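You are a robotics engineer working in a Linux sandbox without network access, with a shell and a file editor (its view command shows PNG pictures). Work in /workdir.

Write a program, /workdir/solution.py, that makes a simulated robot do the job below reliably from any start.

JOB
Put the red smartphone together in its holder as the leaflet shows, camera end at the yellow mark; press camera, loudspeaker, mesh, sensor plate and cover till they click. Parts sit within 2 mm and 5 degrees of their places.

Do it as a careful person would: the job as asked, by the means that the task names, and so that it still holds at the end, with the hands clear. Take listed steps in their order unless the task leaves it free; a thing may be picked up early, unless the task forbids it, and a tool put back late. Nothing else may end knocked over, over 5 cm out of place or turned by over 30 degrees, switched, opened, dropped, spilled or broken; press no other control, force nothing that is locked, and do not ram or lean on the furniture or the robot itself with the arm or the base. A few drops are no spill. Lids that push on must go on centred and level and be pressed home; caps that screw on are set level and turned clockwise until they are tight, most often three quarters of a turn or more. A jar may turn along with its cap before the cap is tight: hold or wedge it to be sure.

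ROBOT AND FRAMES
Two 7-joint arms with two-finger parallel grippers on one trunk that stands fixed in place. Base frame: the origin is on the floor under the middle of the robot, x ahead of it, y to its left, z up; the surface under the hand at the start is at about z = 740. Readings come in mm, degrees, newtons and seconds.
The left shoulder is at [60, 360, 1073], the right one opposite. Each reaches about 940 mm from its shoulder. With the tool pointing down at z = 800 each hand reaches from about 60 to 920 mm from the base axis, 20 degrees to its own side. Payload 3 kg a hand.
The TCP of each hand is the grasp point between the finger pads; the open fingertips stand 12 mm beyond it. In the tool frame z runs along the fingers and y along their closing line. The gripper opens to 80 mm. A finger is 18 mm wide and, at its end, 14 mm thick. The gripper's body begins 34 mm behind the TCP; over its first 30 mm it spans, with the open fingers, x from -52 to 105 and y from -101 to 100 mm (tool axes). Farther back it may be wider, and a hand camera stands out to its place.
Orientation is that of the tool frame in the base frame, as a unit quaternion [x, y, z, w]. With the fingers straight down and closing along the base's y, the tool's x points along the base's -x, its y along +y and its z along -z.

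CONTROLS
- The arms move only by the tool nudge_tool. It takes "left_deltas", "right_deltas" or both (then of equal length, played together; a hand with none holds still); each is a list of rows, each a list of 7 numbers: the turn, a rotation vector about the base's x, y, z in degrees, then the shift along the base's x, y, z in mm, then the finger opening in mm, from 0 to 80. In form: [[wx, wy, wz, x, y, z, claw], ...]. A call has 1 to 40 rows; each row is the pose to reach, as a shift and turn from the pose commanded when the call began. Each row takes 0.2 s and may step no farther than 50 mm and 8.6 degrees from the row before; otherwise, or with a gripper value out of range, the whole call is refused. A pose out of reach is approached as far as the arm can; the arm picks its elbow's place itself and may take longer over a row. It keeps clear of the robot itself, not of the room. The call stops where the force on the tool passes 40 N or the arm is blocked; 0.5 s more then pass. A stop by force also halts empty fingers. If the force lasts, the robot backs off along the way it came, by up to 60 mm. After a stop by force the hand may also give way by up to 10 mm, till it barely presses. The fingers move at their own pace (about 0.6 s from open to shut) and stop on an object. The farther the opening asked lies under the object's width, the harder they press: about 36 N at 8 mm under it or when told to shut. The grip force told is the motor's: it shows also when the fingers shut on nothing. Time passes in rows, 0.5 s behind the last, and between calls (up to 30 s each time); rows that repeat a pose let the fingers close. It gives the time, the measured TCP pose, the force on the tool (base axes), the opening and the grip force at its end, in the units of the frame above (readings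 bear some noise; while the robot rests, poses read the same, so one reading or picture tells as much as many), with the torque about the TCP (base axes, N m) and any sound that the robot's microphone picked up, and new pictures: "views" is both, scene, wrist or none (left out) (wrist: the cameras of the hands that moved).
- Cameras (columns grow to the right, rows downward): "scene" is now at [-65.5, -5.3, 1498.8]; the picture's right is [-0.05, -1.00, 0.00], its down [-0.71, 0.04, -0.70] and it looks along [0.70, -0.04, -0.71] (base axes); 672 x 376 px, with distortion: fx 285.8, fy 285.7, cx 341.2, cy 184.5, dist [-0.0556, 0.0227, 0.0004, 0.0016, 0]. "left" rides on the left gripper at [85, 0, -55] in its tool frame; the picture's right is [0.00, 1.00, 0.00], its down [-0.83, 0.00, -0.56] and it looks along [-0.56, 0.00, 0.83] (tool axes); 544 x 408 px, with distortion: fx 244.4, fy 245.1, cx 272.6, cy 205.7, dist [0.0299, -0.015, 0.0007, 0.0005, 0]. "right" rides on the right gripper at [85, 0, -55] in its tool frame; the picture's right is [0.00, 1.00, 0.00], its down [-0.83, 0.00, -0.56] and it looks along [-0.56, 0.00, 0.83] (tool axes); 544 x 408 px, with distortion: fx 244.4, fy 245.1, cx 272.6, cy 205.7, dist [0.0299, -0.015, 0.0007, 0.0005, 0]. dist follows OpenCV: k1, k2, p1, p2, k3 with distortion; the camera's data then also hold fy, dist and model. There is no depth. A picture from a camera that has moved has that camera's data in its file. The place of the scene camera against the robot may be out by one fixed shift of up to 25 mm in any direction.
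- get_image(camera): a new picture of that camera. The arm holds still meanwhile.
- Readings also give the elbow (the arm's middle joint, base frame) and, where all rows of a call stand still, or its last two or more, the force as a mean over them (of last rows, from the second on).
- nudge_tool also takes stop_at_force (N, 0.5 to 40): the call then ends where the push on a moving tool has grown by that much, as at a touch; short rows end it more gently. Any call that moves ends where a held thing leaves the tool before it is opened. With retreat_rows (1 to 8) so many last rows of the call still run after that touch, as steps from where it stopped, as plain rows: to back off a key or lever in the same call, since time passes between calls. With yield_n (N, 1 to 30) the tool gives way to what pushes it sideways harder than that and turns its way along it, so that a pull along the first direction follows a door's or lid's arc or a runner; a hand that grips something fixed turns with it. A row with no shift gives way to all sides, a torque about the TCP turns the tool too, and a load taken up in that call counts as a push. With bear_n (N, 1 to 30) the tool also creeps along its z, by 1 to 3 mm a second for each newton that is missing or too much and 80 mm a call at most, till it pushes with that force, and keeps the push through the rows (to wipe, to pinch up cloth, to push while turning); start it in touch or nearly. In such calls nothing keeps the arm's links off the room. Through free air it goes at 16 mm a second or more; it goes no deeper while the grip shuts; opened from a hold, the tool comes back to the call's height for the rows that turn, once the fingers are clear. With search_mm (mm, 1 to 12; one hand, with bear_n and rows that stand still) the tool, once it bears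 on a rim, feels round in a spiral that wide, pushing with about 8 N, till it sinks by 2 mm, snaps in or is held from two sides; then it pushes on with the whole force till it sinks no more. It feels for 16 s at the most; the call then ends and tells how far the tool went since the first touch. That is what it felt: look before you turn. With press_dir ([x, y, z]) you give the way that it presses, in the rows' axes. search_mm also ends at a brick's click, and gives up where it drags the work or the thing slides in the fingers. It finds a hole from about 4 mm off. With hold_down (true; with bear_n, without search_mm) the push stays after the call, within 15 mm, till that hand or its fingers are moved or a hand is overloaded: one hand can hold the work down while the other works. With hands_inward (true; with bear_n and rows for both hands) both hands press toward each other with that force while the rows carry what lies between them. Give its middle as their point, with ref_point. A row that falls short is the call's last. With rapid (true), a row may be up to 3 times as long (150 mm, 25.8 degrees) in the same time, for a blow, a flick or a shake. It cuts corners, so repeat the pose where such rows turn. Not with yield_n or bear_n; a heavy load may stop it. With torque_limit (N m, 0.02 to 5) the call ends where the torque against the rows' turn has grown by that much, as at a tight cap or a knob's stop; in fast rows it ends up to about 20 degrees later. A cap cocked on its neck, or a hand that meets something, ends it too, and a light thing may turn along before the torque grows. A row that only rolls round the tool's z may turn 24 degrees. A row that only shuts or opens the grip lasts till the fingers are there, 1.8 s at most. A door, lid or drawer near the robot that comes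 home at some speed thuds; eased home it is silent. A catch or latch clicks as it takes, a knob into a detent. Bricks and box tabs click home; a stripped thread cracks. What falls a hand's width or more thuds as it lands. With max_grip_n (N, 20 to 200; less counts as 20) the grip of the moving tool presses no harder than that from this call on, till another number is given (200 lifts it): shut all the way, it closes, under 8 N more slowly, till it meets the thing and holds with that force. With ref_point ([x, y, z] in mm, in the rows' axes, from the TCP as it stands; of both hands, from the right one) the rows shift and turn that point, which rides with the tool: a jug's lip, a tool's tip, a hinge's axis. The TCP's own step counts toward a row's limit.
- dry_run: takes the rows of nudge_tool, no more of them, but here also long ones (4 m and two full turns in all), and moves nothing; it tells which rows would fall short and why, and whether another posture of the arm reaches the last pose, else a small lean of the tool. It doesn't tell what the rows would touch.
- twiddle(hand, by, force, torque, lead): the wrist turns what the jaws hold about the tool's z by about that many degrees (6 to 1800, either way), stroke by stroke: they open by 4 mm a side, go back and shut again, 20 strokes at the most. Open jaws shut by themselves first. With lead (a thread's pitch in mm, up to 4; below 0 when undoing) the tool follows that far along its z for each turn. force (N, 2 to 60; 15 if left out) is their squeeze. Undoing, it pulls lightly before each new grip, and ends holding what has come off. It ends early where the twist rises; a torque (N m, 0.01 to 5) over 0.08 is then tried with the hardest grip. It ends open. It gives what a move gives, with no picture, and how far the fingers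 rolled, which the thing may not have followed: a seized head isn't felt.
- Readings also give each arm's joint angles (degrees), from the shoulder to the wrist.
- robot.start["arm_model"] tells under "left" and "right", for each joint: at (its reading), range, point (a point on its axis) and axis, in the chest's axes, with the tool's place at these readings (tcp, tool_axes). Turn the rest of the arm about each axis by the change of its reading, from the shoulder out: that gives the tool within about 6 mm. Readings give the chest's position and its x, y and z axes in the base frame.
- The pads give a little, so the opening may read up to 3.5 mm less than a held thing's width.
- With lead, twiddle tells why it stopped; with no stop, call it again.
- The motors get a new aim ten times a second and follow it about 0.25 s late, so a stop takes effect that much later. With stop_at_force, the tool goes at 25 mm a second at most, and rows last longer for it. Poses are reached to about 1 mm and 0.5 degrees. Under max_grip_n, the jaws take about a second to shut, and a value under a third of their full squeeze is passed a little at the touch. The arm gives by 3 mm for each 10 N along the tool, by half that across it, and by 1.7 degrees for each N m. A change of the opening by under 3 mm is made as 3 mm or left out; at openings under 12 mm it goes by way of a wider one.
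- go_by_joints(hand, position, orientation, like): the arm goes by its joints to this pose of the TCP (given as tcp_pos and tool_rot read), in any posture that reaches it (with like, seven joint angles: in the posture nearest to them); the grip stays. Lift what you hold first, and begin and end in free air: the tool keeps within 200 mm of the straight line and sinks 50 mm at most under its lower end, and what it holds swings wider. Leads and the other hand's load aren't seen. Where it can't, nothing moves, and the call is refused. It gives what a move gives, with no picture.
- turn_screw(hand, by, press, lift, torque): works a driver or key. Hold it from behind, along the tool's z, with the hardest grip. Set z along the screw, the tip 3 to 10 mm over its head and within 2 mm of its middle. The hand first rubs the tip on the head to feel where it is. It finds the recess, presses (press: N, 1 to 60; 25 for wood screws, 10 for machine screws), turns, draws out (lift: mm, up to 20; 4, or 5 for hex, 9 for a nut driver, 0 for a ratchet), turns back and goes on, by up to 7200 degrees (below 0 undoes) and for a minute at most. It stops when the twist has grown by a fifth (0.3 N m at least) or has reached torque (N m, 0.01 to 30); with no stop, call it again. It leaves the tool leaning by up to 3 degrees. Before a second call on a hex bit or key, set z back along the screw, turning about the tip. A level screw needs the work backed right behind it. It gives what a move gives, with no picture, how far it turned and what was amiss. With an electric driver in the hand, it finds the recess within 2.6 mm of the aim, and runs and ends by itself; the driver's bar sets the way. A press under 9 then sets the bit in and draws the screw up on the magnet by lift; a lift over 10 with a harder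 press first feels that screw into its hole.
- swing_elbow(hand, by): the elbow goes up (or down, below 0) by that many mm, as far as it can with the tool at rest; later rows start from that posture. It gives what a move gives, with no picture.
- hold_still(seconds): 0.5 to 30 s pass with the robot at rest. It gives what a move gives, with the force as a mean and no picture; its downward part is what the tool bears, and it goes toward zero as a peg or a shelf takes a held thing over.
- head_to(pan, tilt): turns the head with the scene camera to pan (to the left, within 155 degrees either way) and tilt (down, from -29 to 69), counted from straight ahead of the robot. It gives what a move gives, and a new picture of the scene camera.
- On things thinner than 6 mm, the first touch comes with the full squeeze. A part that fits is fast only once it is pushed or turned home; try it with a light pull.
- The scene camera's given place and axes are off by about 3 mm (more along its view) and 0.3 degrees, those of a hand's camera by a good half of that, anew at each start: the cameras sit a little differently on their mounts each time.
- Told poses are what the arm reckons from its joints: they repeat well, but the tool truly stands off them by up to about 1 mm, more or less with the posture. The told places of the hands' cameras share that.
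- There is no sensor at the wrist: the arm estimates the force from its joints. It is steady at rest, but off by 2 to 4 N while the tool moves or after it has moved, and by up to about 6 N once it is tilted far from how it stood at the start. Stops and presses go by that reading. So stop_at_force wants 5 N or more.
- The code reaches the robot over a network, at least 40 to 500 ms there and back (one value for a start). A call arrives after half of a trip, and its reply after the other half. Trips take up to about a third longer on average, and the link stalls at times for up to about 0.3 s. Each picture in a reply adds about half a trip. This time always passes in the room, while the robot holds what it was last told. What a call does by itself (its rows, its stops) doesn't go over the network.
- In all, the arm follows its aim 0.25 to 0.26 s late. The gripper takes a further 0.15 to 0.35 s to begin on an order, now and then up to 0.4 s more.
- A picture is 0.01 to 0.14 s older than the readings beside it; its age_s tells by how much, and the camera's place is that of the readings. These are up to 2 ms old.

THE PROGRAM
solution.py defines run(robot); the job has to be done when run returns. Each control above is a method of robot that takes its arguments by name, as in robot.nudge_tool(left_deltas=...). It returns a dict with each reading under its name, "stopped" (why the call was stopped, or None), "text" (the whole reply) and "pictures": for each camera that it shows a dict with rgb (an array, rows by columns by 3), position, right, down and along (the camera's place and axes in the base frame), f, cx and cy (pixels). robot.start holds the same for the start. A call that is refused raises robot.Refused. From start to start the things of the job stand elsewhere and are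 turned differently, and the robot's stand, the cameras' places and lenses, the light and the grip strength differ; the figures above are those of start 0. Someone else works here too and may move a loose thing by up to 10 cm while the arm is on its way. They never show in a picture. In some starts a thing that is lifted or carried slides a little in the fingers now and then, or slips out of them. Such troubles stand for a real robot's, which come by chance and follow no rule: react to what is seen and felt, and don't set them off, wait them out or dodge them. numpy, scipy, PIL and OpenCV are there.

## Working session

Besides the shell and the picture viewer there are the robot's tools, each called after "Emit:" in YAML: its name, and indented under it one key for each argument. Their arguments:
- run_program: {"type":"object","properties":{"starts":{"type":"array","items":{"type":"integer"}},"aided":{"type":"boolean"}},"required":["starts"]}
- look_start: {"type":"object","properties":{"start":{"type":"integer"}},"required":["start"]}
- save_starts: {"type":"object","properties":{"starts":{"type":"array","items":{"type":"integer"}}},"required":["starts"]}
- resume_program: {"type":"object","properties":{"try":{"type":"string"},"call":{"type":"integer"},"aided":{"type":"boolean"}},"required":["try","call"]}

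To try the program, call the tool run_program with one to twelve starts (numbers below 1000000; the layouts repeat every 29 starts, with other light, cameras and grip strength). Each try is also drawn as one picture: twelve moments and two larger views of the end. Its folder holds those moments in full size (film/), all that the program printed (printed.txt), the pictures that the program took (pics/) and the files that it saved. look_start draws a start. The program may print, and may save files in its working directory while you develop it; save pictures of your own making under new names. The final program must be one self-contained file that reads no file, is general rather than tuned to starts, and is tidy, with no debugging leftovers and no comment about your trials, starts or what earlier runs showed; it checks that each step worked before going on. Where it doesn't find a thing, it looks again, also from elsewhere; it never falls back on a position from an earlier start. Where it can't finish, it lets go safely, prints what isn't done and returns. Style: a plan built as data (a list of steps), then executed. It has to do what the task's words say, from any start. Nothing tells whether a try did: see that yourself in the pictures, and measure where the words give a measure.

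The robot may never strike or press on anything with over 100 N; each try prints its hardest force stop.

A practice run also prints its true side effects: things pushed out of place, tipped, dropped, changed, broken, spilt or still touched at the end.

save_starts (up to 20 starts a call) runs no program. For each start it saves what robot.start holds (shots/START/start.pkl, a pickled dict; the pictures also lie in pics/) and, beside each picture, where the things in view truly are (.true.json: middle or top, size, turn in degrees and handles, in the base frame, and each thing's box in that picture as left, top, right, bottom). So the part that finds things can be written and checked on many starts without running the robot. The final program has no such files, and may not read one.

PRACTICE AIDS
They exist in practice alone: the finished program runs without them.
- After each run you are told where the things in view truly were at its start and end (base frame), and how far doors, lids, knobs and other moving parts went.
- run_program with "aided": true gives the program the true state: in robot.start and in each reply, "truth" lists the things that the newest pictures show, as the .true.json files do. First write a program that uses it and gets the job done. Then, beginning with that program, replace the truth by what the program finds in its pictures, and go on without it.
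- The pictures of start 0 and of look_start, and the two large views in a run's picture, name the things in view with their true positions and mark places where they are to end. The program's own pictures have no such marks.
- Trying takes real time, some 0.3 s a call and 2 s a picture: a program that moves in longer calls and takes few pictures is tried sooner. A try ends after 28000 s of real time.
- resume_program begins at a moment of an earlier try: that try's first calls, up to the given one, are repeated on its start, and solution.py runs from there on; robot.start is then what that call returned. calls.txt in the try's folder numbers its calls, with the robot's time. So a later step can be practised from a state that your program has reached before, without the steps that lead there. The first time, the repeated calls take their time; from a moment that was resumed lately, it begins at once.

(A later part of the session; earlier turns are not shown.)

```bash
cd /workdir; sed -n 1,330p src/e_job.py
```

```text
# ---------------------------------------------------------------- the job

def say(*words):
    pass


class Job:
    """The arms, and what has been seen of the things on the bench."""

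    def __init__(self, robot):
        self.robot = robot
        self.arms = [Arm(robot, 'left'), Arm(robot, 'right')]
        self.arm = self.arms[0]     # the arm at work; the other one is parked
        self.holder = None
        self.frame = None           # the frame's pose, once it is in the holder
        self.seated = set()         # the steps that are done
        self.sightings = {}         # for each part its likely places in the last survey
        self.last_seen = {}
        self.stands = {}            # the blocks on which the parts were laid out
        self.firm_stands = set()    # those of them that were measured closely
        self.failed = []            # moves that did not work on the part as it lies

    # ------------------------------------------------------------ moving

    def park(self, arm):
        self.travel(arm, arm.rest, height=TABLE + 70)

    def by_turns(self):
        return sorted(self.arms, key=lambda arm: arm is not self.arm)

    def travel(self, arm, tips, opening=None, height=None, **options):
        """Up, over and down; a wide turn is made well away from the leaflet."""
        if arm is not self.arm:
            self.park(self.arm)
            self.arm = arm
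        way, stations = gap_between(arm.aim, tips), [arm.aim, tips]
        turning = np.linalg.norm(way[3:]) > 30
        if turning:
            back = self.holder[:3, 1]
            stations[1:1] = [arm.drawn_in(move(-back * max(0, (pose[:3, 3] - self.holder[:3, 3]) @ back - 40)) @ pose)
                             for pose in stations]
        height = height or (TRAVEL if turning or np.linalg.norm(way[:3]) > 80 else HOVER)
        span = max(arm.gap, opening or 0)
        arm.go(*[arm.clear(pose, span, height) for pose in stations], tips, opening=opening, **options)

    def look(self, arm, tips, **options):
        self.travel(arm, tips, views='wrist', **options)
        return arm.shot()

    def overhead(self, arm, tips, model, pose, opening):
        """The hand, turned as at tips, with its camera over a thing; it leans toward the shoulder where it must."""
        turn = move(turn=turn_of(tips))
        ahead = 65 - np.abs(pose[:3, :3].T @ tips[:3, 0]) @ model.size / 2
        home = np.cross([0, 0, 1], arm.shoulder - pose[:3, 3])
        for lean in range(0, 36, 3):
            view = move(pose[:3, 3], lean * home / np.linalg.norm(home)) @ turn @ move((ahead, 0, 24))
            view = arm.clear(view, opening, HOVER + 4)
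            if arm.reaches(view):
                return view
        return arm.clear(raised(tips, 40), opening, HOVER)

    # ------------------------------------------------------------ the holder and the phone in it

    def find_holder(self):
        model, height = MODELS['holder'], TABLE + HOLDER_TOP
        pictures = self.robot.start['pictures']
        for pan in (0, 25, -25, None):
            shot = Shot(pictures['scene'], told_camera(pictures['scene']))
            for lead in spot([(shot, (680, 0))], model, height, 330):
                if lead.score > 0.2 and self.confirm_holder(lead.pose):
                    return
            if pan is not None:
                self.park(self.arm)
                pictures = self.robot.head_to(pan=pan, tilt=45)['pictures']
        raise LookupError('the holder was not found')

    def confirm_holder(self, guess):
        model = MODELS['holder']
        arm = min(self.arms, key=lambda arm: np.linalg.norm(arm.shoulder - guess[:3, 3]))
        shot = self.look(arm, arm.drawn_in(level(guess[:3, 3] + (-60, 0, 130))))
        near = spot([(shot, guess[:2, 3])], model, guess[2, 3], 50, detail=3)
        if near[0].score < 0.25:
            return False
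        ends = [fit([shot], model, near[0].pose @ level((0, 0, 0), flip), [5, 5, 0, 0, 0, 5], blurs=ROUGH)
                for flip in (0, 180)]
        say('holder', near[0].score, [(desc(end.pose), round(end.score, 2)) for end in ends])
        self.holder = max(ends, key=lambda end: end.score).pose
        return True

    def calibrate(self, arm):
        """Find the fingers in pictures with the bench behind them."""
        pictures = []
        for back in (130, 60):
            self.look(arm, level(self.holder[:3, 3] + (-back, 0.3 * arm.shoulder[1], 133)), opening=80)
            pictures.append((arm.reply['pictures'][arm.side], arm.gap))
        say('calibrated', arm.calibrate(pictures), desc(arm.mount))

    def over_holder(self, pose, margin=0):
        return bool((np.abs(carry(inv(self.holder), pose[:3, 3])[:2]) < MODELS['holder'].size[:2] / 2 + margin).all())

    def seat(self, step):
        return (self.holder if step is PLAN[0] else self.frame) @ move(step.seat)

    def at_seat(self, step, pose):
        off = gap_between(self.seat(step), pose)
        return np.abs(off[:3]).max() < 4 and abs(off[5]) < 12

    def sits(self, step, pose):
        off = gap_between(self.seat(step), pose)
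        proud = off[2] + edge_lift(MODELS[step.part], pose).sum()
        say('  SITS?', off, 'proud', round(proud, 2))
        return np.abs(off[:2]).max() < 1.0 and abs(off[5]) < 3 and proud < (2.6 if step.clicks else 1.2)

    def phone(self):
        """The holder and what has been put into it, lowest first."""
        return [(MODELS['holder'], self.holder)] + [
            (MODELS[step.part], self.frame @ move(step.seat)) for step in PLAN if step in self.seated]

    def see_phone(self, shots, in_front):
        """Bring the holder's and the frame's pose up to date."""
        things = self.phone()
        first = 0 if in_front[0][0].size[1] > 100 else 1    # a part as large as the frame leaves only the holder to see
        model, was = things[first]
        found = fit(shots, model, was, [2, 2, 1, 0, 0, 2], things[:first], things[first + 1:] + in_front,
                    blurs=QUICK + (0,))
        say('  phone', first, desc(found.pose), round(found.score, 2))
        self.holder = found.pose @ inv(was) @ self.holder
        if self.seated:
            self.frame = found.pose @ inv(was) @ self.frame

    # ------------------------------------------------------------ finding a part

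    def survey(self, turn=0):
        """Picture the bench from a raster of places, each turn from other ones, and look for all loose parts."""
        shift_x, shift_y, height, lean = [(0, 0, 133, 0), (-60, 60, 100, -15), (50, -50, 110, 0)][turn % 3]
        views = []
        for arm in self.by_turns():
            for x, y in ((90, -130), (230, -130), (230, 0), (90, 0)):
                place = (-np.sign(arm.shoulder[1]) * (x + shift_x), y + shift_y, height)
                tips = arm.drawn_in(self.holder @ level(place, 90) @ move(turn=(0, lean, 0)))
                if arm.reaches(tips):
                    views.append((self.look(arm, tips, opening=80), carry(tips, (15, 0, -height))))
        leads = []
        for step in (step for step in PLAN if step not in self.seated):
            model, height = MODELS[step.part], TABLE + PLINTH_TOP * (step.part != 'cover')
            leads += [(lead.score - 0.3 * self.over_holder(lead.pose), step.part, lead.pose)
                      for lead in spot(views, model, height, 120 + model.size[1] / 2)
                      if lead.score > 0.2 and carry(inv(self.holder), lead.pose[:3, 3])[1] < BACK_OF_BENCH]
        self.sightings = {step.part: [] for step in PLAN}
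        for _, part, pose in sorted(leads, key=lambda lead: -lead[0]):
            known = self.sightings[part] + [
                poses[0] for other, poses in self.sightings.items() if poses and other != 'cover' and part == 'mesh']
            if all(np.linalg.norm(pose[:2, 3] - other[:2, 3]) > 15 for other in known):
                self.sightings[part].append(pose)
        for part, poses in self.sightings.items():
            say('  sighted', part, [desc(p)[[0, 1, 5]].round() for p in poses[:2]])
            if poses and not self.seated and part != 'cover':
                self.stands.setdefault(part, Obstacle(poses[0], 0.8 * MODELS[part].size + 4, poses[0][2, 3]))

    def leads(self, step):
        """Places at which to look for a part, the likeliest first; the bench is pictured anew when they run out."""
        if step.part in self.last_seen:
            yield self.last_seen[step.part]
        elif self.sightings:
            yield from self.sightings[step.part][:1]
        self.last_seen.pop(step.part, None)
        for turn in range(4):
            self.survey(turn)
            yield from self.sightings[step.part][:turn + 2]
            yield self.seat(step)

    def find(self, step):
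        """Where the part lies, and the grip to take it with."""
        for guess in self.leads(step):
            say('lead', desc(guess), 0)
            if (found := self.examine(step, guess)):
                self.last_seen[step.part] = found[0]
                return found
        raise LookupError(f'the {step.part} was not found')

    def recognise(self, step, shot, guess):
        model = MODELS[step.part]
        behind = self.phone() if self.over_holder(guess, 40) else []
        best = Fit(guess, 0)
        if self.over_holder(guess):
            best = fit([shot], model, guess, [3, 3, 0, 4, 4, 8], behind, blurs=ROUGH[2:])
        if best.score < 0.4:
            for lead in spot([(shot, guess[:2, 3])], model, guess[2, 3], 25, detail=2, count=1):
                for flip in (0,) if model.symmetric else (0, 180):
                    start = lead.pose @ level((0, 0, 0), flip)
                    found = fit([shot], model, start, [3, 3, 3, 6, 6, 8], behind, blurs=ROUGH)
                    say('  spot', round(lead.score, 2), flip, round(found.score, 2))
                    best = max(best, found, key=lambda one: one.score)
        return best

    def facing(self, model, pose):
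        """Of a symmetric part's two poses, the one that is turned more like its seat."""
        backward = model.symmetric and abs(wrap(yaw_of(pose) - yaw_of(self.holder))) > 100
        return pose @ level((0, 0, 0), 180 * backward)

    def examine(self, step, guess):
        """Measure a part from above and from the side; None if it is not there."""
        model = MODELS[step.part]
        for _ in range(3):
            guess = self.facing(model, guess)
            if not (grip := self.choose(step, guess)):
                return None
            arm, wide = grip.arm, min(80, (grip.way.width if grip.way else 50) + 30)
            above = self.look(arm, self.overhead(arm, grip.tips, model, guess, wide), opening=wide)
            if self.over_holder(guess):
                self.see_phone([above], [(model, guess)])
            pose, score = self.recognise(step, above, guess)
            say('  above', arm.side, grip.way and desc(grip.way.hold), round(grip.opening), grip.hinge, desc(pose), round(score, 2))
            if score < 0.2:
                return None
            if model.symmetric and abs(wrap(yaw_of(pose) - yaw_of(guess))) > 90:
                pose = pose @ level((0, 0, 0), 180)
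            moved, seen_from, guess = gap_between(guess, pose), guess[:3, 3], flattened(pose)
            if np.abs(moved[[0, 1, 5]]).max() < 12:
                break
        beside = self.look(arm, arm.drawn_in(arm.clear(move(pose[:3, 3] - seen_from) @ grip.tips, wide, HOVER)))
        pose, score = self.triangulate(step, above, beside, pose)
        say('  both', desc(pose), round(score, 2), 'lift', edge_lift(model, pose).round(2))
        if score < 0.2:
            return None
        lying = steadied(model, pose)
        if not self.over_holder(pose) and tilt_of(lying) < 1 and abs(pose[2, 3] - TABLE - PLINTH_TOP) < 2:
            if step.part not in self.firm_stands and step.part != 'cover':
                self.stands[step.part] = Obstacle(lying, 0.8 * model.size, pose[2, 3])
                self.firm_stands.add(step.part)
        grip = self.choose(step, lying)
        return grip and (pose if self.at_seat(step, pose) else lying, grip)

    def triangulate(self, step, above, beside, pose):
        """The pose that suits both pictures, from one that suits the first."""
        model, shots, behind = MODELS[step.part], [above, beside], []
        if self.over_holder(pose, 40):
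            self.see_phone(shots, [(model, pose)])
            behind = self.phone()
        ray = pose[:3, 3] + (0, 0, model.size[2]) - above.camera[:3, 3]
        depths = [move(ray / ray[2] * (height - pose[2, 3])) @ pose for height in np.arange(TABLE, TABLE + 25, 1.5)]
        pose = max(depths, key=lambda depth: fit([beside], model, depth, [0] * 6, behind, blurs=[1.2]).score)
        found = fit(shots, model, pose, [2, 2, 2, 8, 8, 5], behind, blurs=(2.0, 1.4, 0.8, 0.4, 0, 0))
        if model.symmetric:
            return found
        turned = fit(shots, model, found.pose @ level((0, 0, 0), 180), [1, 1, 0, 0, 0, 0], behind, blurs=(0.8, 0))
        say('  turned', round(turned.score, 2))
        return max(found, turned, key=lambda one: one.score)

    # ------------------------------------------------------------ choosing a grip

    def obstacles(self, step, pose):
        """What the fingers could meet near a part; at its seat the plan's own grip keeps clear of all."""
        if self.at_seat(step, pose):
            return []
        things = [Obstacle(self.holder, MODELS['holder'].size, self.holder[2, 3])]
        things += [Obstacle(self.holder @ move(middle), np.array(size), self.holder[2, 3] + BRACKET_TOP)
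                   for middle, size in BRACKETS]
        things += [Obstacle(place, model.size, place[2, 3] + model.top) for model, place in self.phone()[1:]]
        for other in PLAN:
            if other is not step and other not in self.seated and self.sightings.get(other.part):
                model, place = MODELS[other.part], self.sightings[other.part][0]
                things.append(Obstacle(place, model.size + 4, place[2, 3] + model.top + MAT_TOP))
        things += [stand for stand in self.stands.values() if np.linalg.norm(stand.pose[:3, 3] - pose[:3, 3]) > 5]
        return [thing for thing in things if np.linalg.norm(thing.pose[:2, 3] - pose[:2, 3]) < 250]

    def awkwardness(self, arm, tips):
        """A cost for a hand that turns its camera away from the robot, comes near the leaflet or is not at work."""
        points = carry(inv(self.holder) @ tips, hand_points(80))
        beyond = max(0, (points[:, 1] - 0.5 * points[:, 2]).max() - BACK_OF_BENCH)
        turned = abs(wrap(yaw_of(tips) - heading(tips[:3, 3] - arm.shoulder)))
        return 0.5 * beyond + turned / 30 + 3 * (arm is not self.arm)

    def choose(self, step, pose):
        """A grip on the part or, where there is none, a fingertip on its top."""
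        return self.pinch(step, pose) or self.poke(carry(pose, (0, 0, MODELS[step.part].top)))

    def poke(self, point):
        """Shut fingers on a point; they lean where the arm needs that."""
        for leans in ((0, -8, -15), range(20, 41, 5)):
            for arm, lean in product(self.by_turns(), leans):
                tips = (level(point, yaw_of(self.holder) + (-90 if lean > 0 else 90)) @ move(turn=(0, lean, 0))
                        @ move((-LOWEST_EDGE * np.sign(lean), 0, 0)))
                if arm.reaches(tips):
                    return Grip(arm, tips, 0, None, None)
        return None

    def pinch(self, step, pose):
        """The cheapest grip that is free of obstacles and within reach, at best at the part's seat too."""
        model, obstacles, in_phone = MODELS[step.part], self.obstacles(step, pose), self.at_seat(step, pose)
        ground = carry(pose, underside(model))[:, 2].min()

        def least_hinge(arm, place, way, start):
            angles = [0] if way.across else range(start, 11, 2)
            return next((angle for angle in angles if arm.reaches(place @ hinged(model, angle) @ way.hold)), None)

        best, least = None, np.inf
        for way, arm in product(ways_to_hold(step), self.arms):
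            if way.cost >= least:
                break
            if in_phone and (way.swing or not way.direct):
                continue
            squared = pose @ swung(way)
            if (tipped := least_hinge(arm, squared, way, step.hinge * in_phone)) is None:
                continue
            if way.swing and clearance(carry(raised(squared, 2), underside(model)), obstacles) < 0:
                continue
            tips, askew = squared @ hinged(model, tipped) @ way.hold, np.radians(abs(way.swing))
            if any(np.abs(gap_between(tips, other)).max() < 3 for other in self.failed):
                continue
            hinge = least_hinge(arm, self.seat(step), way, step.hinge) if way.direct else None
            cost = way.cost + self.awkwardness(arm, tips) + (0.5 if in_phone else 2) * tipped
            cost += DETOUR * way.direct if hinge is None else 0.7 * hinge
            for room in (2.5,) if in_phone else (7, 2.5):
                opening = min(80, way.width / np.cos(askew) + FINGER_WIDTH * np.tan(askew) + 2 * room)
                points = carry(tips, hand_points(opening, room))
                lift = 0 if tipped else max(0, ground + 0.3 - points[:, 2].min())
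                free = clearance(points + (0, 0, lift), obstacles)
                total = cost + 5 * (room < 7) + 10 * lift + (6 - free) ** 2
                if free > 0.5 and lift < model.size[2] - step.height - 1 and total < least:
                    best, least = Grip(arm, raised(tips, lift), opening, way, hinge), total
        return best

    # ------------------------------------------------------------ handling

    def in_hand(self, step, shot, held, behind):
        """The part's pose in the fingers; they centre it and square it, but it may ride up or tip between them."""
        spread = [0.2, 0, 1.5, 2, 0, 0] if step.across else [0, 0.2, 1.5, 0, 2, 0]
```

```bash
cd /workdir; sed -n '331,$p' src/e_job.py
```

```text
        found = fit([shot], MODELS[step.part], shot.tips @ held, spread, behind, held=True)
        say('  held', gap_between(shot.tips @ held, found.pose), round(found.score, 2))
        return Fit(inv(shot.tips) @ found.pose, found.score)

    def pick(self, step, pose, grip):
        """Take the part up; gives its pose in the fingers."""
        arm, tips, model = grip.arm, grip.tips, MODELS[step.part]
        self.failed.append(tips)
        self.travel(arm, arm.clear(tips, grip.opening, HOVER), opening=grip.opening, rest=2)
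        down = arm.settle(tips, (0.7, 0.7, 0.3))
        miss = gap_between(arm.tips, tips)
        say('  at grip', arm.side, desc(grip.way.hold), grip.way.swing, round(grip.opening), grip.hinge, down, miss)
        if miss[2] < -1.6:
            raise Trouble('the fingers did not get down beside it')
        arm.grip(0, max_grip_n=20, views='wrist')
        say('  gap', arm.gap)
        if not -4.5 < arm.gap - grip.way.width < 1.5:
            raise Trouble(f'the fingers closed to {arm.gap:.1f} mm on it')
        held = move((miss[0], 0, miss[2]), (0, miss[4], 0)) @ inv(grip.way.hold)
        if grip.hinge is not None:
            held = self.in_hand(step, arm.shot(), held, self.phone() if self.over_holder(pose) else []).pose
        arm.load = carry(held, underside(model))
        arm.go(raised(arm.aim, 6), step=3)
        self.begin_afresh()
        del self.last_seen[step.part]
        return held

    def let_go(self, arm, room=5):
        """Open, wider if the fingers still press on something, and rise."""
        for _ in range(3):
            arm.grip(arm.gap + room)
            if arm.squeeze < 4:
                break
        arm.load = arm.load[:0]
        arm.go(arm.clear(raised(arm.aim, 6), arm.gap, HOVER), step=10)

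    def set_down(self, arm):
        """Lower whatever the fingers hold till it is borne, and let go."""
        if len(arm.load):
            arm.grip(0)
            if arm.gap > 2:
                arm.play(arm.line(arm.aim, raised(arm.aim, TABLE - arm.aim[2, 3]), 2.0), stop_at_force=6)
        self.let_go(arm)

    def place(self, step, grip, held):
        arm, model = grip.arm, MODELS[step.part]

        def goal():
            return self.seat(step) @ hinged(model, grip.hinge) @ inv(held)

        gap = arm.gap
        above = self.look(arm, self.overhead(arm, goal(), model, self.seat(step), gap))
        self.see_phone([above], [(model, arm.tips @ held)])
        beside = self.look(arm, raised(goal(), 11 if model.size[1] > 100 else 7))
        if abs(arm.gap - gap) > 2:
            raise Trouble('it slipped in the fingers')
        held = self.in_hand(step, beside, held, self.phone()).pose
        self.see_phone([above, beside], [(model, shot.tips @ held) for shot in (above, beside)])
        if arm.settle(raised(goal(), 3.5), (0.3, 0.3, 0.6)):
            arm.settle(raised(goal(), 0.5), (0.3, 0.3, 0.6))
        say('  placed', arm.reply['stopped'], gap_between(self.seat(step) @ hinged(model, grip.hinge), arm.tips @ held))
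        self.last_seen[step.part] = self.seat(step)
        self.let_go(arm, 14 if step.across else 5)

    def lay_aside(self, step, grip, held):
        """Lay a part on an empty stand, or else before the holder, where it can be taken with a better grip."""
        arm, model = grip.arm, MODELS[step.part]
        empty = [self.stands[other.part] for other in PLAN
                 if other.part in self.firm_stands and (other is step or other in self.seated)]
        places = [stand.pose for stand in empty if (stand.size[:2] > 0.75 * model.size[:2]).all()]
        places.sort(key=lambda place: np.linalg.norm(place[:3, 3] - arm.tips[:3, 3]))
        places += [self.holder @ move((0, -back - model.size[1] / 2, -HOLDER_TOP)) for back in (100, 130)]
        for place, turn in product(places, (0, 180)):
            place = place @ level((0, 0, 0), turn)
            goal = place @ inv(held)
            points = np.vstack([carry(goal, hand_points(arm.gap + 5)), carry(raised(place, 3), underside(model))])
            if arm.reaches(goal) and clearance(points, self.obstacles(step, place)) > 2:
                if (again := self.pinch(step, self.facing(model, place))) and again.hinge is not None:
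                    break
        else:
            raise Trouble('there is no place to lay it down')
        say('  aside', desc(place))
        self.travel(arm, raised(goal, 6))
        self.last_seen[step.part] = place
        self.set_down(arm)

    def touch_down(self, grip):
        self.travel(grip.arm, raised(grip.tips, 10), opening=0, rest=3)
        grip.arm.go(raised(grip.tips, 3))

    def drag(self, step, pose, grip):
        """Draw a part along under a fingertip, toward a place where it can be gripped."""
        arm, obstacles = grip.arm, self.obstacles(step, pose)
        points = carry(pose, underside(MODELS[step.part])) + (0, 0, 1)
        flat, room = flattened(pose, points[:, 2].min() - 1), min(0.5, clearance(points, obstacles))
        for length, turn in product((25, 45, 80), (0, -30, 30, -60, 60, -90, 90, -135, 135, 180)):
            shift = carry(level((0, 0, 0), heading(arm.shoulder - pose[:3, 3]) + turn), (length, 0, 0))
            swept = np.vstack([points + share * shift for share in (0.25, 0.5, 0.75, 1)])
            tried = any(np.linalg.norm(shift - other[:3, 3]) < 1 for other in self.failed)
            if not tried and clearance(swept, obstacles) >= room and self.pinch(step, move(shift) @ flat):
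                break
        else:
            raise LookupError(f'the {step.part} cannot be gripped where it lies')
        say('  drag', shift)
        self.failed.append(move(shift))
        self.touch_down(grip)
        arm.play([arm.aim] * 4 + arm.line(arm.aim, move(1.2 * shift) @ arm.aim, 4), bear_n=6, press_dir=[0, 0, -1])
        self.last_seen[step.part] = move(shift) @ flat
        arm.go(raised(arm.tips, 15), step=8)

    def press(self, step):
        """Press on the part with shut fingers till it clicks."""
        if not (grip := self.poke(carry(self.seat(step), (0, 0, MODELS[step.part].top)))):
            raise LookupError(f'the {step.part} is too far away to be pressed')
        self.touch_down(grip)
        for force in (22, 30):
            reply = grip.arm.play([grip.arm.aim] * 10, bear_n=force, press_dir=[0, 0, -1])
            say('  pressed', force, reply['text'].partition('heard')[2][:10], gap_between(grip.tips, grip.arm.tips))
            if grip.arm.heard_click:
                break
        grip.arm.go(raised(grip.tips, 12), step=8)

    # ------------------------------------------------------------ the steps

    def look_over(self):
        """See that the parts which merely lie in the frame are still in their places."""
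        for step in PLAN:
            if step.part in LOOSE_UNDER_COVER:
                self.seated.remove(step)
                self.last_seen[step.part] = self.seat(step)
                self.do(step)

    def attempt(self, step):
        """Look at the part and do the next thing that it needs; True once it is in its place."""
        pose, grip = self.find(step)
        if self.sits(step, pose):
            if step is PLAN[0]:
                self.frame = flattened(pose, self.holder[2, 3])
            if step.clicks:
                self.press(step)
            if not step.clicks or any(arm.heard_click for arm in self.arms):
                return True
        if not grip.way:
            self.drag(step, pose, grip)
        elif grip.hinge is None or (step is PLAN[-1] and self.over_holder(pose)):
            self.lay_aside(step, grip, self.pick(step, pose, grip))
        else:
            self.place(step, grip, self.pick(step, pose, grip))
        return False

    def begin_afresh(self):
        self.failed = []
        for arm in self.arms:
            arm.heard_click = False

    def do(self, step):
        self.begin_afresh()
        for _ in range(TRIES):
            try:
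                if self.attempt(step):
                    self.seated.add(step)
                    return
            except Trouble as trouble:
                print(f'{step.part}: {trouble}; trying again')
                self.set_down(self.arm)
        raise LookupError(f'the {step.part} could not be seated')


def run(robot):
    job = Job(robot)
    try:
        for arm in job.arms:
            arm.go(arm.rest)
        job.find_holder()
        for arm in job.arms:
            job.calibrate(arm)
        for step in PLAN:
            if step is PLAN[-1]:
                job.look_over()
            job.do(step)
            print(f'{step.part}: in its place')
    except (Trouble, LookupError) as reason:
        print(f"Stopped: {reason}. Not done: {', '.join(step.part for step in PLAN if step not in job.seated)}.")
    job.park(job.arm)
```

```bash
cd /workdir; cat xd.py devhooks.py mk.sh dev.py v3.py sub.py; ls runs; ls runs/019_start2 | head -20
```

```text
# ---- development wrapper
TN={'frame':'compact phone frame','camera':'twin camera','earpiece':'earpiece','motor':'vibration motor','loudspeaker':'loudspeaker','mesh':'slotted speaker mesh','port board':'charging port board','main board':'small main board','sensor plate':'fingerprint sensor plate','battery':'compact battery','cover':'compact back cover'}
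DEV={'part':'start','trace':None,'robot':None}
def say(*w):
    r=DEV['robot'];print(f'#{r.n}',*w,file=DEV['trace'],flush=True)
_shot=Arm.shot
def shot(self):
    s=keep(_shot(self),DEV['part']);t=DEV['robot'].truth.get(TN.get(DEV['part']))
    say(f'   [s{SHOTS[0]:03d}]',(t['centre'],t['yaw'],t['tilt'],t['foot_top_z']) if t else '');return s
Arm.shot=shot
_do=Job.do
def do(self,step):
    DEV['part']=step.part;say('=====',step.part,f'real {time.time()-DEV["robot"].t0:.0f}');return _do(self,step)
Job.do=do
_print=print
def print(*a,**k):
    if 'file' not in k and DEV['trace']:
        _print('!!',*a,file=DEV['trace'],flush=True)
        if 'in its place' in str(a[0]): return
    _print(*a,**k)
_run=run
def run(robot):
    DEV['robot']=Logged(robot);DEV['trace']=open('trace.txt','w');_run(DEV['robot']);print('calls',DEV['robot'].n,'real',int(time.time()-DEV['robot'].t0))
_ih=Job.in_hand
def in_hand(self,step,shot,held,behind):
    t=DEV['robot'].truth.get(TN[step.part]);m=MODELS[step.part]
    if t: say('   true-held',(np.array(t['centre'])-carry(shot.tips@held,(0,0,(m.top+m.foot)/2)))@shot.tips[:3,:3],'tilt',t['tilt'],'exp',round(tilt_of(shot.tips@held),1))
    return _ih(self,step,shot,held,behind)
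Job.in_hand=in_hand


# ---- development helpers
import pickle, time
np.set_printoptions(precision=2, suppress=True, linewidth=200)
def desc(T): return np.r_[T[:3,3],Rotation.from_matrix(T[:3,:3]).as_euler('xyz',degrees=True)].round(2)
def extra(o): return ' | '.join(l for l in o['text'].split('\n') if l and not l.startswith(('left_','right_','chest','head','time','truth')))[:300]
class Logged:
    def __init__(s, robot):
        s.r=robot; s.start=robot.start; s.Refused=robot.Refused; s.n=0; s.log=open('log.txt','w'); s.t0=time.time(); s.truth={}; s.see(robot.start)
    def see(s,o):
        for t in o.get('truth',[]) or []: s.truth[t['name']]=t
    def __getattr__(s,name):
        def call(**kw):
            t=time.time(); o=getattr(s.r,name)(**kw); s.n+=1; s.see(o)
            side='left' if 'left_deltas' in kw or kw.get('hand')=='left' else 'right'
            rows=kw.get(side+'_deltas')
            k={a:b for a,b in kw.items() if not a.endswith('deltas')}
            print(f"#{s.n} {name} {side} t={o.get('time_s')} real={time.time()-s.t0:.0f}/{time.time()-t:.1f}", (len(rows),np.array(rows[-1])) if rows else '', k, 'at',o.get(side+'_tcp_pos'),'F',o.get(side+'_ft_force'),'w',o.get(side+'_grip_width'),o.get(side+'_finger_force'),extra(o) if name!='get_image' else '',file=s.log,flush=True)
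            return o
        return call
SHOTS=[0]
def keep(shot,name):
    SHOTS[0]+=1
    d=dict(shot.__dict__);d['rgb']=np.clip(shot.rgb,0,255).round().astype(np.uint8);d['clear']=np.packbits(shot.clear);d['open_view']=np.packbits(shot.open_view)
    pickle.dump(d,open(f's{SHOTS[0]:03d}_{name.replace(" ","_")}.pkl','wb'));return shot
#!/bin/bash
# mk.sh experiment.py  -> development build
cat src/[a-e]*.py devhooks.py "$@" > solution.py
import pickle,sys,os
os.environ.setdefault('OMP_NUM_THREADS','1');os.environ.setdefault('OPENBLAS_NUM_THREADS','1')
import glob
for f in sorted(glob.glob('/workdir/src/[a-e]*.py')): exec(compile(open(f).read(),f,'exec'))
np.set_printoptions(precision=2,suppress=True,linewidth=200)
def load(f):
    d=pickle.load(open(glob.glob(f)[0],'rb'));s=Shot.__new__(Shot);s.__dict__.update(d);s.rgb=s.rgb.astype(np.float32)
    for k in('clear','open_view'): setattr(s,k,np.unpackbits(d[k])[:s.rgb[...,0].size].reshape(s.rgb.shape[:2])>0)
    return s
def desc(T): return np.r_[T[:3,3],Rotation.from_matrix(T[:3,:3]).as_euler('xyz',degrees=True)].round(2)
def overlay(shot,items,sc=3,box=None,g=1.0,pad=14,mask=None,text=None):
    P=[p for m,T in items for p in faces(shot,m,T)]
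    if box is None:
        A=np.vstack([p for _,p in faces(shot,*items[-1])]);lo=np.maximum(A.min(0)-pad,0).astype(int);hi=np.minimum(A.max(0)+pad,shot.rgb.shape[1::-1]).astype(int);box=(*lo,*hi)
    x0,y0,x1,y1=box
    src=shot.rgb*g
    if mask is not None: src=src*(0.5+0.5*mask[...,None])
    im=cv2.resize((255*np.clip(src[y0:y1,x0:x1]/255,0,1)**.7).astype(np.uint8),None,fx=sc,fy=sc,interpolation=cv2.INTER_CUBIC)
    for _,p in P:
        h=cv2.convexHull(p)[:,0];cv2.polylines(im,[np.clip(((h-[x0,y0]+.5)*sc-.5)*16,-1e6,1e6).astype(np.int32)],True,(0,255,0),1,cv2.LINE_AA,4)
    if shot.tips is not None: im=im[::-1,::-1].copy()
    if text: cv2.putText(im,text,(3,14),0,.5,(255,255,0),1,cv2.LINE_AA)
    return im
def sheet(vis,f='m.png',W=1800):
    rows=[];cur=[]
    for v in vis:
        v=v[:,:W]
        if sum(c.shape[1]+2 for c in cur)+v.shape[1]>W: rows.append(cur);cur=[]
        cur.append(v)
    rows.append(cur);out=[]
    W=max(sum(c.shape[1]+2 for c in r) for r in rows)
    for r in rows:
        h=max(c.shape[0] for c in r);im=np.zeros((h+2,W,3),np.uint8);x=0
        for c in r: im[:c.shape[0],x:x+c.shape[1]]=c;x+=c.shape[1]+2
        out.append(im)
    cv2.imwrite(f,np.vstack(out)[...,::-1])
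from dev import *
import sys
# v3.py run n1 n2 ... : plain shots
run=sys.argv[1];vis=[]
for n in sys.argv[2:]:
    s=load(f'runs/{run}/s{int(n):03d}_*');im=(255*np.clip(s.rgb/255,0,1)**.7).astype(np.uint8)[:330][::-1,::-1].copy()
    cv2.putText(im,n,(3,18),0,.6,(255,255,0),2);vis.append(im)
sheet(vis,W=1700)
def sub(p,*pairs):
    s=open('/workdir/src/'+p).read()
    for a,b in zip(pairs[::2],pairs[1::2]):
        assert s.count(a)==1,(p,a,s.count(a))
        s=s.replace(a,b)
    open('/workdir/src/'+p,'w').write(s)
002_start1
004_start0
005_start0
006_start0
007_start0
008_start0
009_start0
010_start0
011_start1
011_start13
011_start17
011_start2
011_start22
011_start28
011_start3
011_start8
012_start0
013_start0
014_start0
015_start11
015_start12
015_start2
016_start13
016_start2
016_start28
016_start5
017_start2
018_start13
019_start13
019_start2
019_start28
019_start5
calls.txt
film
film.png
log.txt
pics
printed.txt
s001_start.pkl
s002_start.pkl
s003_start.pkl
s004_start.pkl
s005_start.pkl
s006_frame.pkl
s007_frame.pkl
s008_frame.pkl
s009_frame.pkl
s010_frame.pkl
s011_frame.pkl
s012_frame.pkl
s013_frame.pkl
s014_frame.pkl
```

```bash
cd /workdir; f(){ sed -n "/===== $2/,\$p" $1/trace.txt | grep -v 'spot\|phone\|sighted\|turned' | sed 's/  */ /g' | cut -c1-170 | head -$3; }; f runs/019_start2 cover 60; echo; f runs/019_start28 'main board' 50; echo; f runs/019_start5 frame 50
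```

```text
#239 ===== cover real 346
#239 lead [866.98 97.38 740. 0. 0. 10. ] 0
#242 [s101] ([873.0, 94.0, 745.0], 12.0, 0, [740.0, 750.0])
#242 above left None 0 None [873.52 94.65 739.07 0.01 -0.33 12.3 ] 0.77
#243 [s102] ([873.0, 94.0, 745.0], 12.0, 0, [740.0, 750.0])
#243 both [873.6 94.62 738.94 0.08 -0.28 12.31] 0.73 lift [0.14 0.09]
#243 SITS? [-124.76 126.28 -14.84 0. 0. 102.35] proud -14.84
#243 drag [-23.77 7.75 0. ]
#248 lead [849.83 102.37 738.94 0. 0. 12.31] 0
#249 [s103] ([851.0, 99.0, 745.0], 11.0, 0, [740.0, 750.0])
#249 above left [ 0. 38.4 6.35 0. -15. -90. ] 72 None [850.54 100.44 738.98 0.33 0.89 10.94] 0.56
#250 [s104] ([851.0, 99.0, 745.0], 11.0, 0, [740.0, 750.0])
#250 both [850.51 100.43 738.89 0.36 0.88 10.94] 0.55 lift [0.44 0.39]
#250 SITS? [-130.56 103.19 -14.89 0. 0. 100.97] proud -14.89
#253 at grip left [ 0. 48. 6.35 0. -15. -90. ] 0 72 None True [-0.11 0.43 0.16 -0.09 0.11 0.14]
#254 gap 57.1
#255 aside [714.38 167.02 750.1 0. 0. -83.37]
#260 lead [714.38 167.02 750.1 0. 0. -83.37] 0
#262 [s105] ([714.0, 167.0, 748.0], -84.0, 0, [743.0, 753.0])
#262 above left [ 0. 0. 4.2 0. 0. 90. ] 72 0 [706.47 166.66 743.33 2.81 -2.54 -83.98] 0.36
#263 [s106] ([714.0, 167.0, 748.0], -84.0, 0, [743.0, 753.0])
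#263 both [708.74 167.09 742.57 1.5 0.57 -83.74] 0.46 lift [0.29 1.62]
#263 SITS? [-197.13 -38.62 -11.21 1.5 0.08 6.28] proud -9.59
#265 at grip left [ 0. 0. 4.2 0. 0. 90. ] 0 72 0 True [ 0.03 0.13 0.07 -0.03 -0. -0.06]
#266 gap 57.1
#266 [s107] ([714.0, 167.0, 748.0], -84.0, 0, [743.0, 753.0])
#266 true-held [ 5.35 -0.63 0.29] tilt 0 exp 1.5
#266 held [ 0.03 0. 0.1 -0.38 -0. -0. ] 0.36
#268 [s108] ([754.0, -31.0, 779.0], -90.0, 1, [772.0, 785.0])
#269 [s109] ([752.0, -30.0, 770.0], -90.0, 1, [763.0, 776.0])
#269 true-held [ 4.49 -0.25 0.52] tilt 1 exp 0.2
#269 held [ 0.03 0. -0.12 0.01 0. -0. ] 0.38
#270 placed None [ 0.52 0.2 6.78 -0.14 -0.23 -0.09]
#272 lead [747.8 -29.41 753.57 0. 0. -90.02] 0
#273 [s110] ([754.0, -31.0, 764.0], -90.0, 2, [757.0, 772.0])
#273 above left [ 0. 0. 4.2 0. 0. 90. ] 63 0 [745.89 -30.19 759.75 0.28 0.17 -89.85] 0.36
#274 [s111] ([754.0, -31.0, 764.0], -90.0, 2, [757.0, 772.0])
#274 both [746.8 -30.14 759.68 -0.15 0.23 -89.94] 0.37 lift [0.12 0.16]
#274 SITS? [ 0.59 -1.13 6.05 0. 0. 0.09] proud 6.05
#278 at grip left [ 0. 0. 4.2 0. 0. 90. ] 0 72 0 True [ 0.27 0.41 0.08 0.23 0.11 -0.4 ]
#279 gap 57.1
#279 [s112] ([755.0, -31.0, 765.0], -90.0, 2, [757.0, 772.0])
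#279 true-held [ 7.99 -1.02 0.3 ] tilt 2 exp 0.2
#279 held [ 0.08 0. -0.02 -0.52 0. -0. ] 0.3
#280 aside [714.38 167.02 750.1 0. 0. -83.37]
#285 lead [714.38 167.02 750.1 0. 0. -83.37] 0
#286 [s113] ([722.0, 167.0, 748.0], -83.0, 0, [743.0, 753.0])
#286 above left [ 0. 0. 4.2 0. 0. 90. ] 72 0 [715.64 166.98 743.1 2.36 -0.88 -83.01] 0.41
#287 [s114] ([722.0, 167.0, 748.0], -83.0, 0, [743.0, 753.0])
#287 both [717.94 167.36 742.65 1.41 0.25 -82.9 ] 0.5 lift [0.13 1.53]
#287 SITS? [-196.89 -30.09 -10.98 1.41 0.09 7.12] proud -9.45
#289 at grip left [ 0. 0. 4.2 0. 0. 90. ] 0 72 0 True [ 0. -0.14 -0.06 0.18 -0.39 0.21]
#290 gap 57.1
#290 [s115] ([722.0, 167.0, 748.0], -83.0, 0, [743.0, 753.0])
#290 true-held [ 4.11 -0.89 0.37] tilt 0 exp 1.5
#290 held [ 0.01 0. 0.19 -0.45 -0. -0. ] 0.37
#292 [s116] ([755.0, -30.0, 779.0], -90.0, 1, [773.0, 785.0])
#293 [s117] ([752.0, -30.0, 770.0], -90.0, 1, [764.0, 776.0])
#293 true-held [ 4.14 -0.12 0.26] tilt 1 exp 0.2
#293 held [ 0.03 -0. -0.16 -0.02 0. 0. ] 0.38

#151 ===== main board real 224
#151 lead [875.15 -73.13 750. 0. 0. -50. ] 0
#153 [s063] ([876.0, -72.0, 752.0], -46.0, 0, [750.0, 754.0])
#153 above right [ 0. 0. 5.11 0. 25. -90. ] 66 0 [876.02 -71.54 749.99 -0.36 -0.84 -45.73] 0.82
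#154 [s064] ([876.0, -72.0, 752.0], -46.0, 0, [750.0, 754.0])
#154 both [875.94 -71.57 750.9 -0.07 -0.68 -45.73] 0.75 lift [0.29 0.01]
#154 SITS? [189.5 39.07 -4.63 0. 0. -0.72] proud -4.63
#157 at grip right [ 0. 0. 5.75 0. 30. -90. ] -10 66 0 True [-0.2 0.25 -0.28 -0.04 0.16 0.21]
#158 gap 0.0
!! main board: the fingers closed to 0.0 mm on it; trying again
#160 lead [875.94 -71.57 750.9 0. 0. -45.73] 0
#161 [s065] ([877.0, -66.0, 752.0], -25.0, 0, [750.0, 754.0])
#161 above right [ 0. 0. 5.11 0. 25. -90. ] 63 0 [876.55 -66.28 749.85 1.07 -0.54 -24.9 ] 0.79
#162 [s066] ([877.0, -66.0, 752.0], -25.0, 0, [750.0, 754.0])
#162 above right [ 0. 0. 5.75 0. 30. 180. ] 36 None [876.52 -66.08 749.8 -0.39 -0.54 -25.09] 0.81
#163 [s067] ([877.0, -66.0, 752.0], -25.0, 0, [750.0, 754.0])
#163 both [876.44 -66.1 750.49 0.22 0.19 -25.19] 0.66 lift [0.08 0.04]
#163 SITS? [185.98 43.3 -5.03 0. 0. 19.81] proud -5.03
#165 at grip right [ 0. 0. 5.75 0. 30. 180. ] 0 36 None True [ 0.23 -0.02 0.23 0.2 -0.08 -0.17]
#166 gap 0.0
!! main board: the fingers closed to 0.0 mm on it; trying again
#168 lead [876.44 -66.1 750.49 0. 0. -25.19] 0
#169 [s068] ([881.0, -58.0, 749.0], -29.0, 21, [741.0, 758.0])
#169 above right [ 0. 0. 5.75 0. 30. 180. ] 40 None [880.59 -58.4 747.73 -18.24 8.15 -28.79] 0.64
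#170 [s069] ([881.0, -58.0, 749.0], -29.0, 21, [741.0, 758.0])
#170 both [880.48 -58.47 748.15 -19.03 7.78 -29.05] 0.59 lift [3.25 3.55]
#171 [s070] ([881.0, -58.0, 749.0], -29.0, 21, [741.0, 758.0])
#172 [s071] ([881.0, -58.0, 749.0], -29.0, 21, [741.0, 758.0])
#173 [s072] ([881.0, -58.0, 749.0], -29.0, 21, [741.0, 758.0])
#174 [s073] ([881.0, -58.0, 749.0], -29.0, 21, [741.0, 758.0])
#176 [s074] ([881.0, -58.0, 749.0], -29.0, 21, [741.0, 758.0])
#177 [s075] ([881.0, -58.0, 749.0], -29.0, 21, [741.0, 758.0])
#178 [s076] ([881.0, -58.0, 749.0], -29.0, 21, [741.0, 758.0])
#179 [s077] ([881.0, -58.0, 749.0], -29.0, 21, [741.0, 758.0])
#179 lead [442.35 222.84 750. 0. 0. -40. ] 0
#180 [s078] ([881.0, -58.0, 749.0], -29.0, 21, [741.0, 758.0])
#180 above left [ 0. 0. 1.6 0. 0. 90. ] 62 0 [442.35 222.84 750. 0. 0. -40. ] 0
#180 lead [429.89 162.3 750. 0. 0. 140. ] 0
#181 [s079] ([881.0, -58.0, 749.0], -29.0, 21, [741.0, 758.0])
#181 above left [ 0. 0. 1.6 0. 0. -90. ] 62 0 [429.89 162.3 750. 0. 0. 140. ] 0
#181 lead [714.33 34.81 755.52 0. 0. -45.01] 0
#182 [s080] ([881.0, -58.0, 749.0], -29.0, 21, [741.0, 758.0])
#182 above left [ 0. 0. 1.6 0. 0. 90. ] 53 0 [714.22 34.62 755.45 -4.58 15.33 -41.2 ] -3.63
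#183 [s081] ([881.0, -58.0, 749.0], -29.0, 21, [741.0, 758.0])
#184 [s082] ([881.0, -58.0, 749.0], -29.0, 21, [741.0, 758.0])
#185 [s083] ([881.0, -58.0, 749.0], -29.0, 21, [741.0, 758.0])
#186 [s084] ([881.0, -58.0, 749.0], -29.0, 21, [741.0, 758.0])
#188 [s085] ([881.0, -58.0, 749.0], -29.0, 21, [741.0, 758.0])
#189 [s086] ([881.0, -58.0, 749.0], -29.0, 21, [741.0, 758.0])
#190 [s087] ([881.0, -58.0, 749.0], -29.0, 21, [741.0, 758.0])

#8 ===== frame real 11
#9 [s006] ([705.0, 225.0, 752.0], -102.0, 0, [750.0, 755.0])
#10 [s007] ([705.0, 225.0, 752.0], -102.0, 0, [750.0, 755.0])
#11 [s008] ([705.0, 225.0, 752.0], -102.0, 0, [750.0, 755.0])
#12 [s009] ([705.0, 225.0, 752.0], -102.0, 0, [750.0, 755.0])
#14 [s010] ([705.0, 225.0, 752.0], -102.0, 0, [750.0, 755.0])
#15 [s011] ([705.0, 225.0, 752.0], -102.0, 0, [750.0, 755.0])
#16 [s012] ([705.0, 225.0, 752.0], -102.0, 0, [750.0, 755.0])
#17 [s013] ([705.0, 225.0, 752.0], -102.0, 0, [750.0, 755.0])
#17 lead [ 706.05 224.89 750. 0. 0. -100. ] 0
#18 [s014] ([705.0, 225.0, 752.0], -102.0, 0, [750.0, 755.0])
#18 above left [ 0. 0. 0.4 0. 0. 90. ] 72 0 [ 704.29 225.45 749.52 -0.41 -0.22 -101.83] 0.76
#19 [s015] ([705.0, 225.0, 752.0], -102.0, 0, [750.0, 755.0])
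#19 both [ 704.24 225.26 749.71 -0.41 -0.23 -101.86] 0.7 lift [0.12 0.45]
#19 SITS? [-205.18 -41.04 -2.29 0. 0. -11.95] proud -2.29
#22 at grip left [ 0. 0. 0.4 0. 0. 90. ] 0 72 0 True [-0.39 0.06 0.01 -0.11 -0.01 0.08]
#23 gap 57.4
#23 [s016] ([705.0, 225.0, 753.0], -102.0, 0, [750.0, 755.0])
#23 true-held [ 0.8 -0.03 0.99] tilt 0 exp 0.1
#23 held [ 0.03 0. 0.26 -0.54 -0. -0. ] 0.63
!! frame: the left arm stopped (stopped in row 13 (left hand): the held thing left the tool); trying again
#28 lead [ 706.05 224.89 750. 0. 0. -100. ] 0
#29 [s017] ([747.0, 25.0, 759.0], -90.0, 9, [752.0, 765.0])
#29 above left [ 0. 0. 0.4 0. 0. 90. ] 72 0 [ 706.05 224.89 750. 0. 0. -100. ] 0
#30 [s018] ([747.0, 25.0, 759.0], -90.0, 9, [752.0, 765.0])
#31 [s019] ([747.0, 25.0, 759.0], -90.0, 9, [752.0, 765.0])
#32 [s020] ([747.0, 25.0, 759.0], -90.0, 9, [752.0, 765.0])
#33 [s021] ([747.0, 25.0, 759.0], -90.0, 9, [752.0, 765.0])
#35 [s022] ([747.0, 25.0, 759.0], -90.0, 9, [752.0, 765.0])
#36 [s023] ([747.0, 25.0, 759.0], -90.0, 9, [752.0, 765.0])
#37 [s024] ([747.0, 25.0, 759.0], -90.0, 9, [752.0, 765.0])
#38 [s025] ([747.0, 25.0, 759.0], -90.0, 9, [752.0, 765.0])
#38 lead [749.63 23.49 750. 0. 0. -90. ] 0
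#39 [s026] ([747.0, 25.0, 759.0], -90.0, 9, [752.0, 765.0])
#39 above right None 0 None [746.33 26.25 756.73 -0.07 8.49 -90.05] 0.87
#40 [s027] ([747.0, 25.0, 759.0], -90.0, 9, [752.0, 765.0])
#40 both [746.27 26.35 757.19 -0.13 8.62 -90.08] 0.77 lift [4.35 0.13]
#40 SITS? [-5.78 -0.8 4.51 0. 8.62 -0.02] proud 8.86
#40 drag [-80. 0.86 0. ]
#44 lead [666.27 27.22 752.85 0. 0. -90.07] 0
#45 [s028] ([663.0, 69.0, 754.0], -12.0, 21, [739.0, 770.0])
#45 above right [ 0. 0. 0.4 0. 0. 90. ] 72 0 [666.27 27.22 752.85 0. 0. -90.07] 0
#46 [s029] ([663.0, 69.0, 754.0], -12.0, 21, [739.0, 770.0])
#47 [s030] ([663.0, 69.0, 754.0], -12.0, 21, [739.0, 770.0])
#48 [s031] ([663.0, 69.0, 754.0], -12.0, 21, [739.0, 770.0])
#49 [s032] ([663.0, 69.0, 754.0], -12.0, 21, [739.0, 770.0])
#51 [s033] ([663.0, 69.0, 754.0], -12.0, 21, [739.0, 770.0])
#52 [s034] ([663.0, 69.0, 754.0], -12.0, 21, [739.0, 770.0])
#53 [s035] ([663.0, 69.0, 754.0], -12.0, 21, [739.0, 770.0])
#54 [s036] ([663.0, 69.0, 754.0], -12.0, 21, [739.0, 770.0])
```

```bash
cd /workdir; head -50 x5.py x6.py x7.py x8.py | cut -c1-200 | head -150; grep -rn "LOWEST" old/*/*.py | head
```

```text
==> x5.py <==
def run(robot):
    robot=Logged(robot)
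    L,R=Arm(robot,'left'),Arm(robot,'right')
    R.go(level((560,-380,950)))
    for arm,y in ((L,120),(R,-160)):
        raw=[]
        for x in (540,660,790):
            arm.go(level((x,y,885)),views='wrist');raw.append((arm.reply['pictures'][arm.side],arm.gap,arm.tips))
        arm.calibrate([r[:2] for r in raw])
        for p,g,t in raw: keep(Shot(p,t@arm.mount,t,g),'survey')
        arm.go(level((560,np.sign(y)*380,950)))
    pickle.dump(robot.truth,open('truth.pkl','wb'))

==> x6.py <==
def run(robot):
    L=Arm(robot,'left');L.go(level((730,-30,830)))
    for name,d,dz in (('y',[0,0,0,0,.15,0],-1.1),('x',[0,0,0,.15,0,0],1.1),('none',[0]*6,-1.1),('yaw',[0,0,.1,0,0,0],1.1),('y2',[0,0,0,0,.15,0],-2.3),('yflat',[0,0,0,0,.15,0],0)):
        out=[];p0=L.tips.copy();c=np.zeros(6)
        for k in range(24):
            row=np.array(d,float)*(1 if k<16 else -1);row[5]=dz;c+=row
            L.note(robot.nudge_tool(left_deltas=[[*row,80]]))
            out.append(np.r_[L.tips[:3,3]-p0[:3,3],turn_of(L.tips@inv(p0))[2]]-np.r_[0,0,c[5],0])
        out=np.array(out)
        print(name,file=F)
        for j in range(4): print('  ','xyzw'[j],' '.join(f'{v:.1f}' for v in out[:,j]),file=F,flush=True)
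F=open('out.txt','w')

==> x7.py <==

def run(robot):
    robot=Logged(robot);J=Job(robot);L=J.arms[0]
    for a in J.arms: J.park(a)
    t=robot.truth['compact back cover'];c=np.array(t['centre']);print(c,t['yaw'],t['tilt'])
    top=np.r_[c[:2],c[2]+4.9]
    d=L.shoulder[:2]-c[:2];d/=np.linalg.norm(d);yaw=np.degrees(np.arctan2(d[1],d[0]))
    for lean in (20,25,30,35,40):
        tips=level(top,yaw)@move(turn=(0,lean,0))@move((-8.3,0,0))
        sh=carry(inv(tips),L.shoulder);print(lean,np.hypot(sh[2]-WRIST_BACK,np.hypot(*sh[:2])-WRIST_SIDE),L.wrist_yaw(tips))
        if L.reaches(tips): break
    J.travel(L,raised(tips,10),opening=0,rest=3,views='both')
    L.go(raised(tips,3))
    L.play([L.aim]*4,bear_n=6,press_dir=[0,0,-1]);print(gap_between(tips,L.tips),L.force)
    L.play(L.line(L.aim,move((*(40*d),0))@L.aim,4),bear_n=6,press_dir=[0,0,-1],views='both');print(desc(L.tips)-desc(tips),L.force)
    L.go(raised(L.tips,30),views='both')
    t=robot.truth['compact back cover'];print(t['centre'],t['yaw'],t['tilt'])

==> x8.py <==

def run(robot):
    def show(o):
        print(o['right_tcp_pos'],o['right_grip_width'],o['right_finger_force'],o['right_ft_force'])
        return o
    show(robot.start)
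    o=show(robot.nudge_tool(right_deltas=[[0,0,0,0,0,0,52]],views='wrist'))
    for k in range(2):
        o=show(robot.nudge_tool(right_deltas=[[0,0,0,0,0,0,52]]*3,views='wrist'))
    for t in o['truth']:
        if t['name'] in('compact phone frame','small main board'): print(t)
    o=show(robot.nudge_tool(right_deltas=[[0,0,0,0,0,0,62]]*3,views='wrist'))
old/src2/d_plan.py:27:LOWEST_EDGE = 8.3           # of a leaning finger, from its middle
old/src2/d_plan.py:64:        height = step.height + LOWEST_EDGE * abs(np.sin(np.radians(lean)))
old/src2/e_job.py:330:        ways = [(arm, top @ level((0, 0, 0), 90) @ move(turn=(0, -lean, 0)) @ move((LOWEST_EDGE * (lean > 0), 0, 0)))
```

```bash
cd /workdir; python v3.py 019_start2 105 106 107 108 109 110; cat runs/019_start2/printed.txt | head -20
```

```text
sensor plate: the right arm stopped (stopped in row 3 (right hand): the held thing left the tool); trying again
sensor plate: the right arm stopped (stopped in row 2 (right hand): the held thing left the tool); trying again
Stopped: the cover could not be seated. Not done: cover.
calls 358 real 630
```

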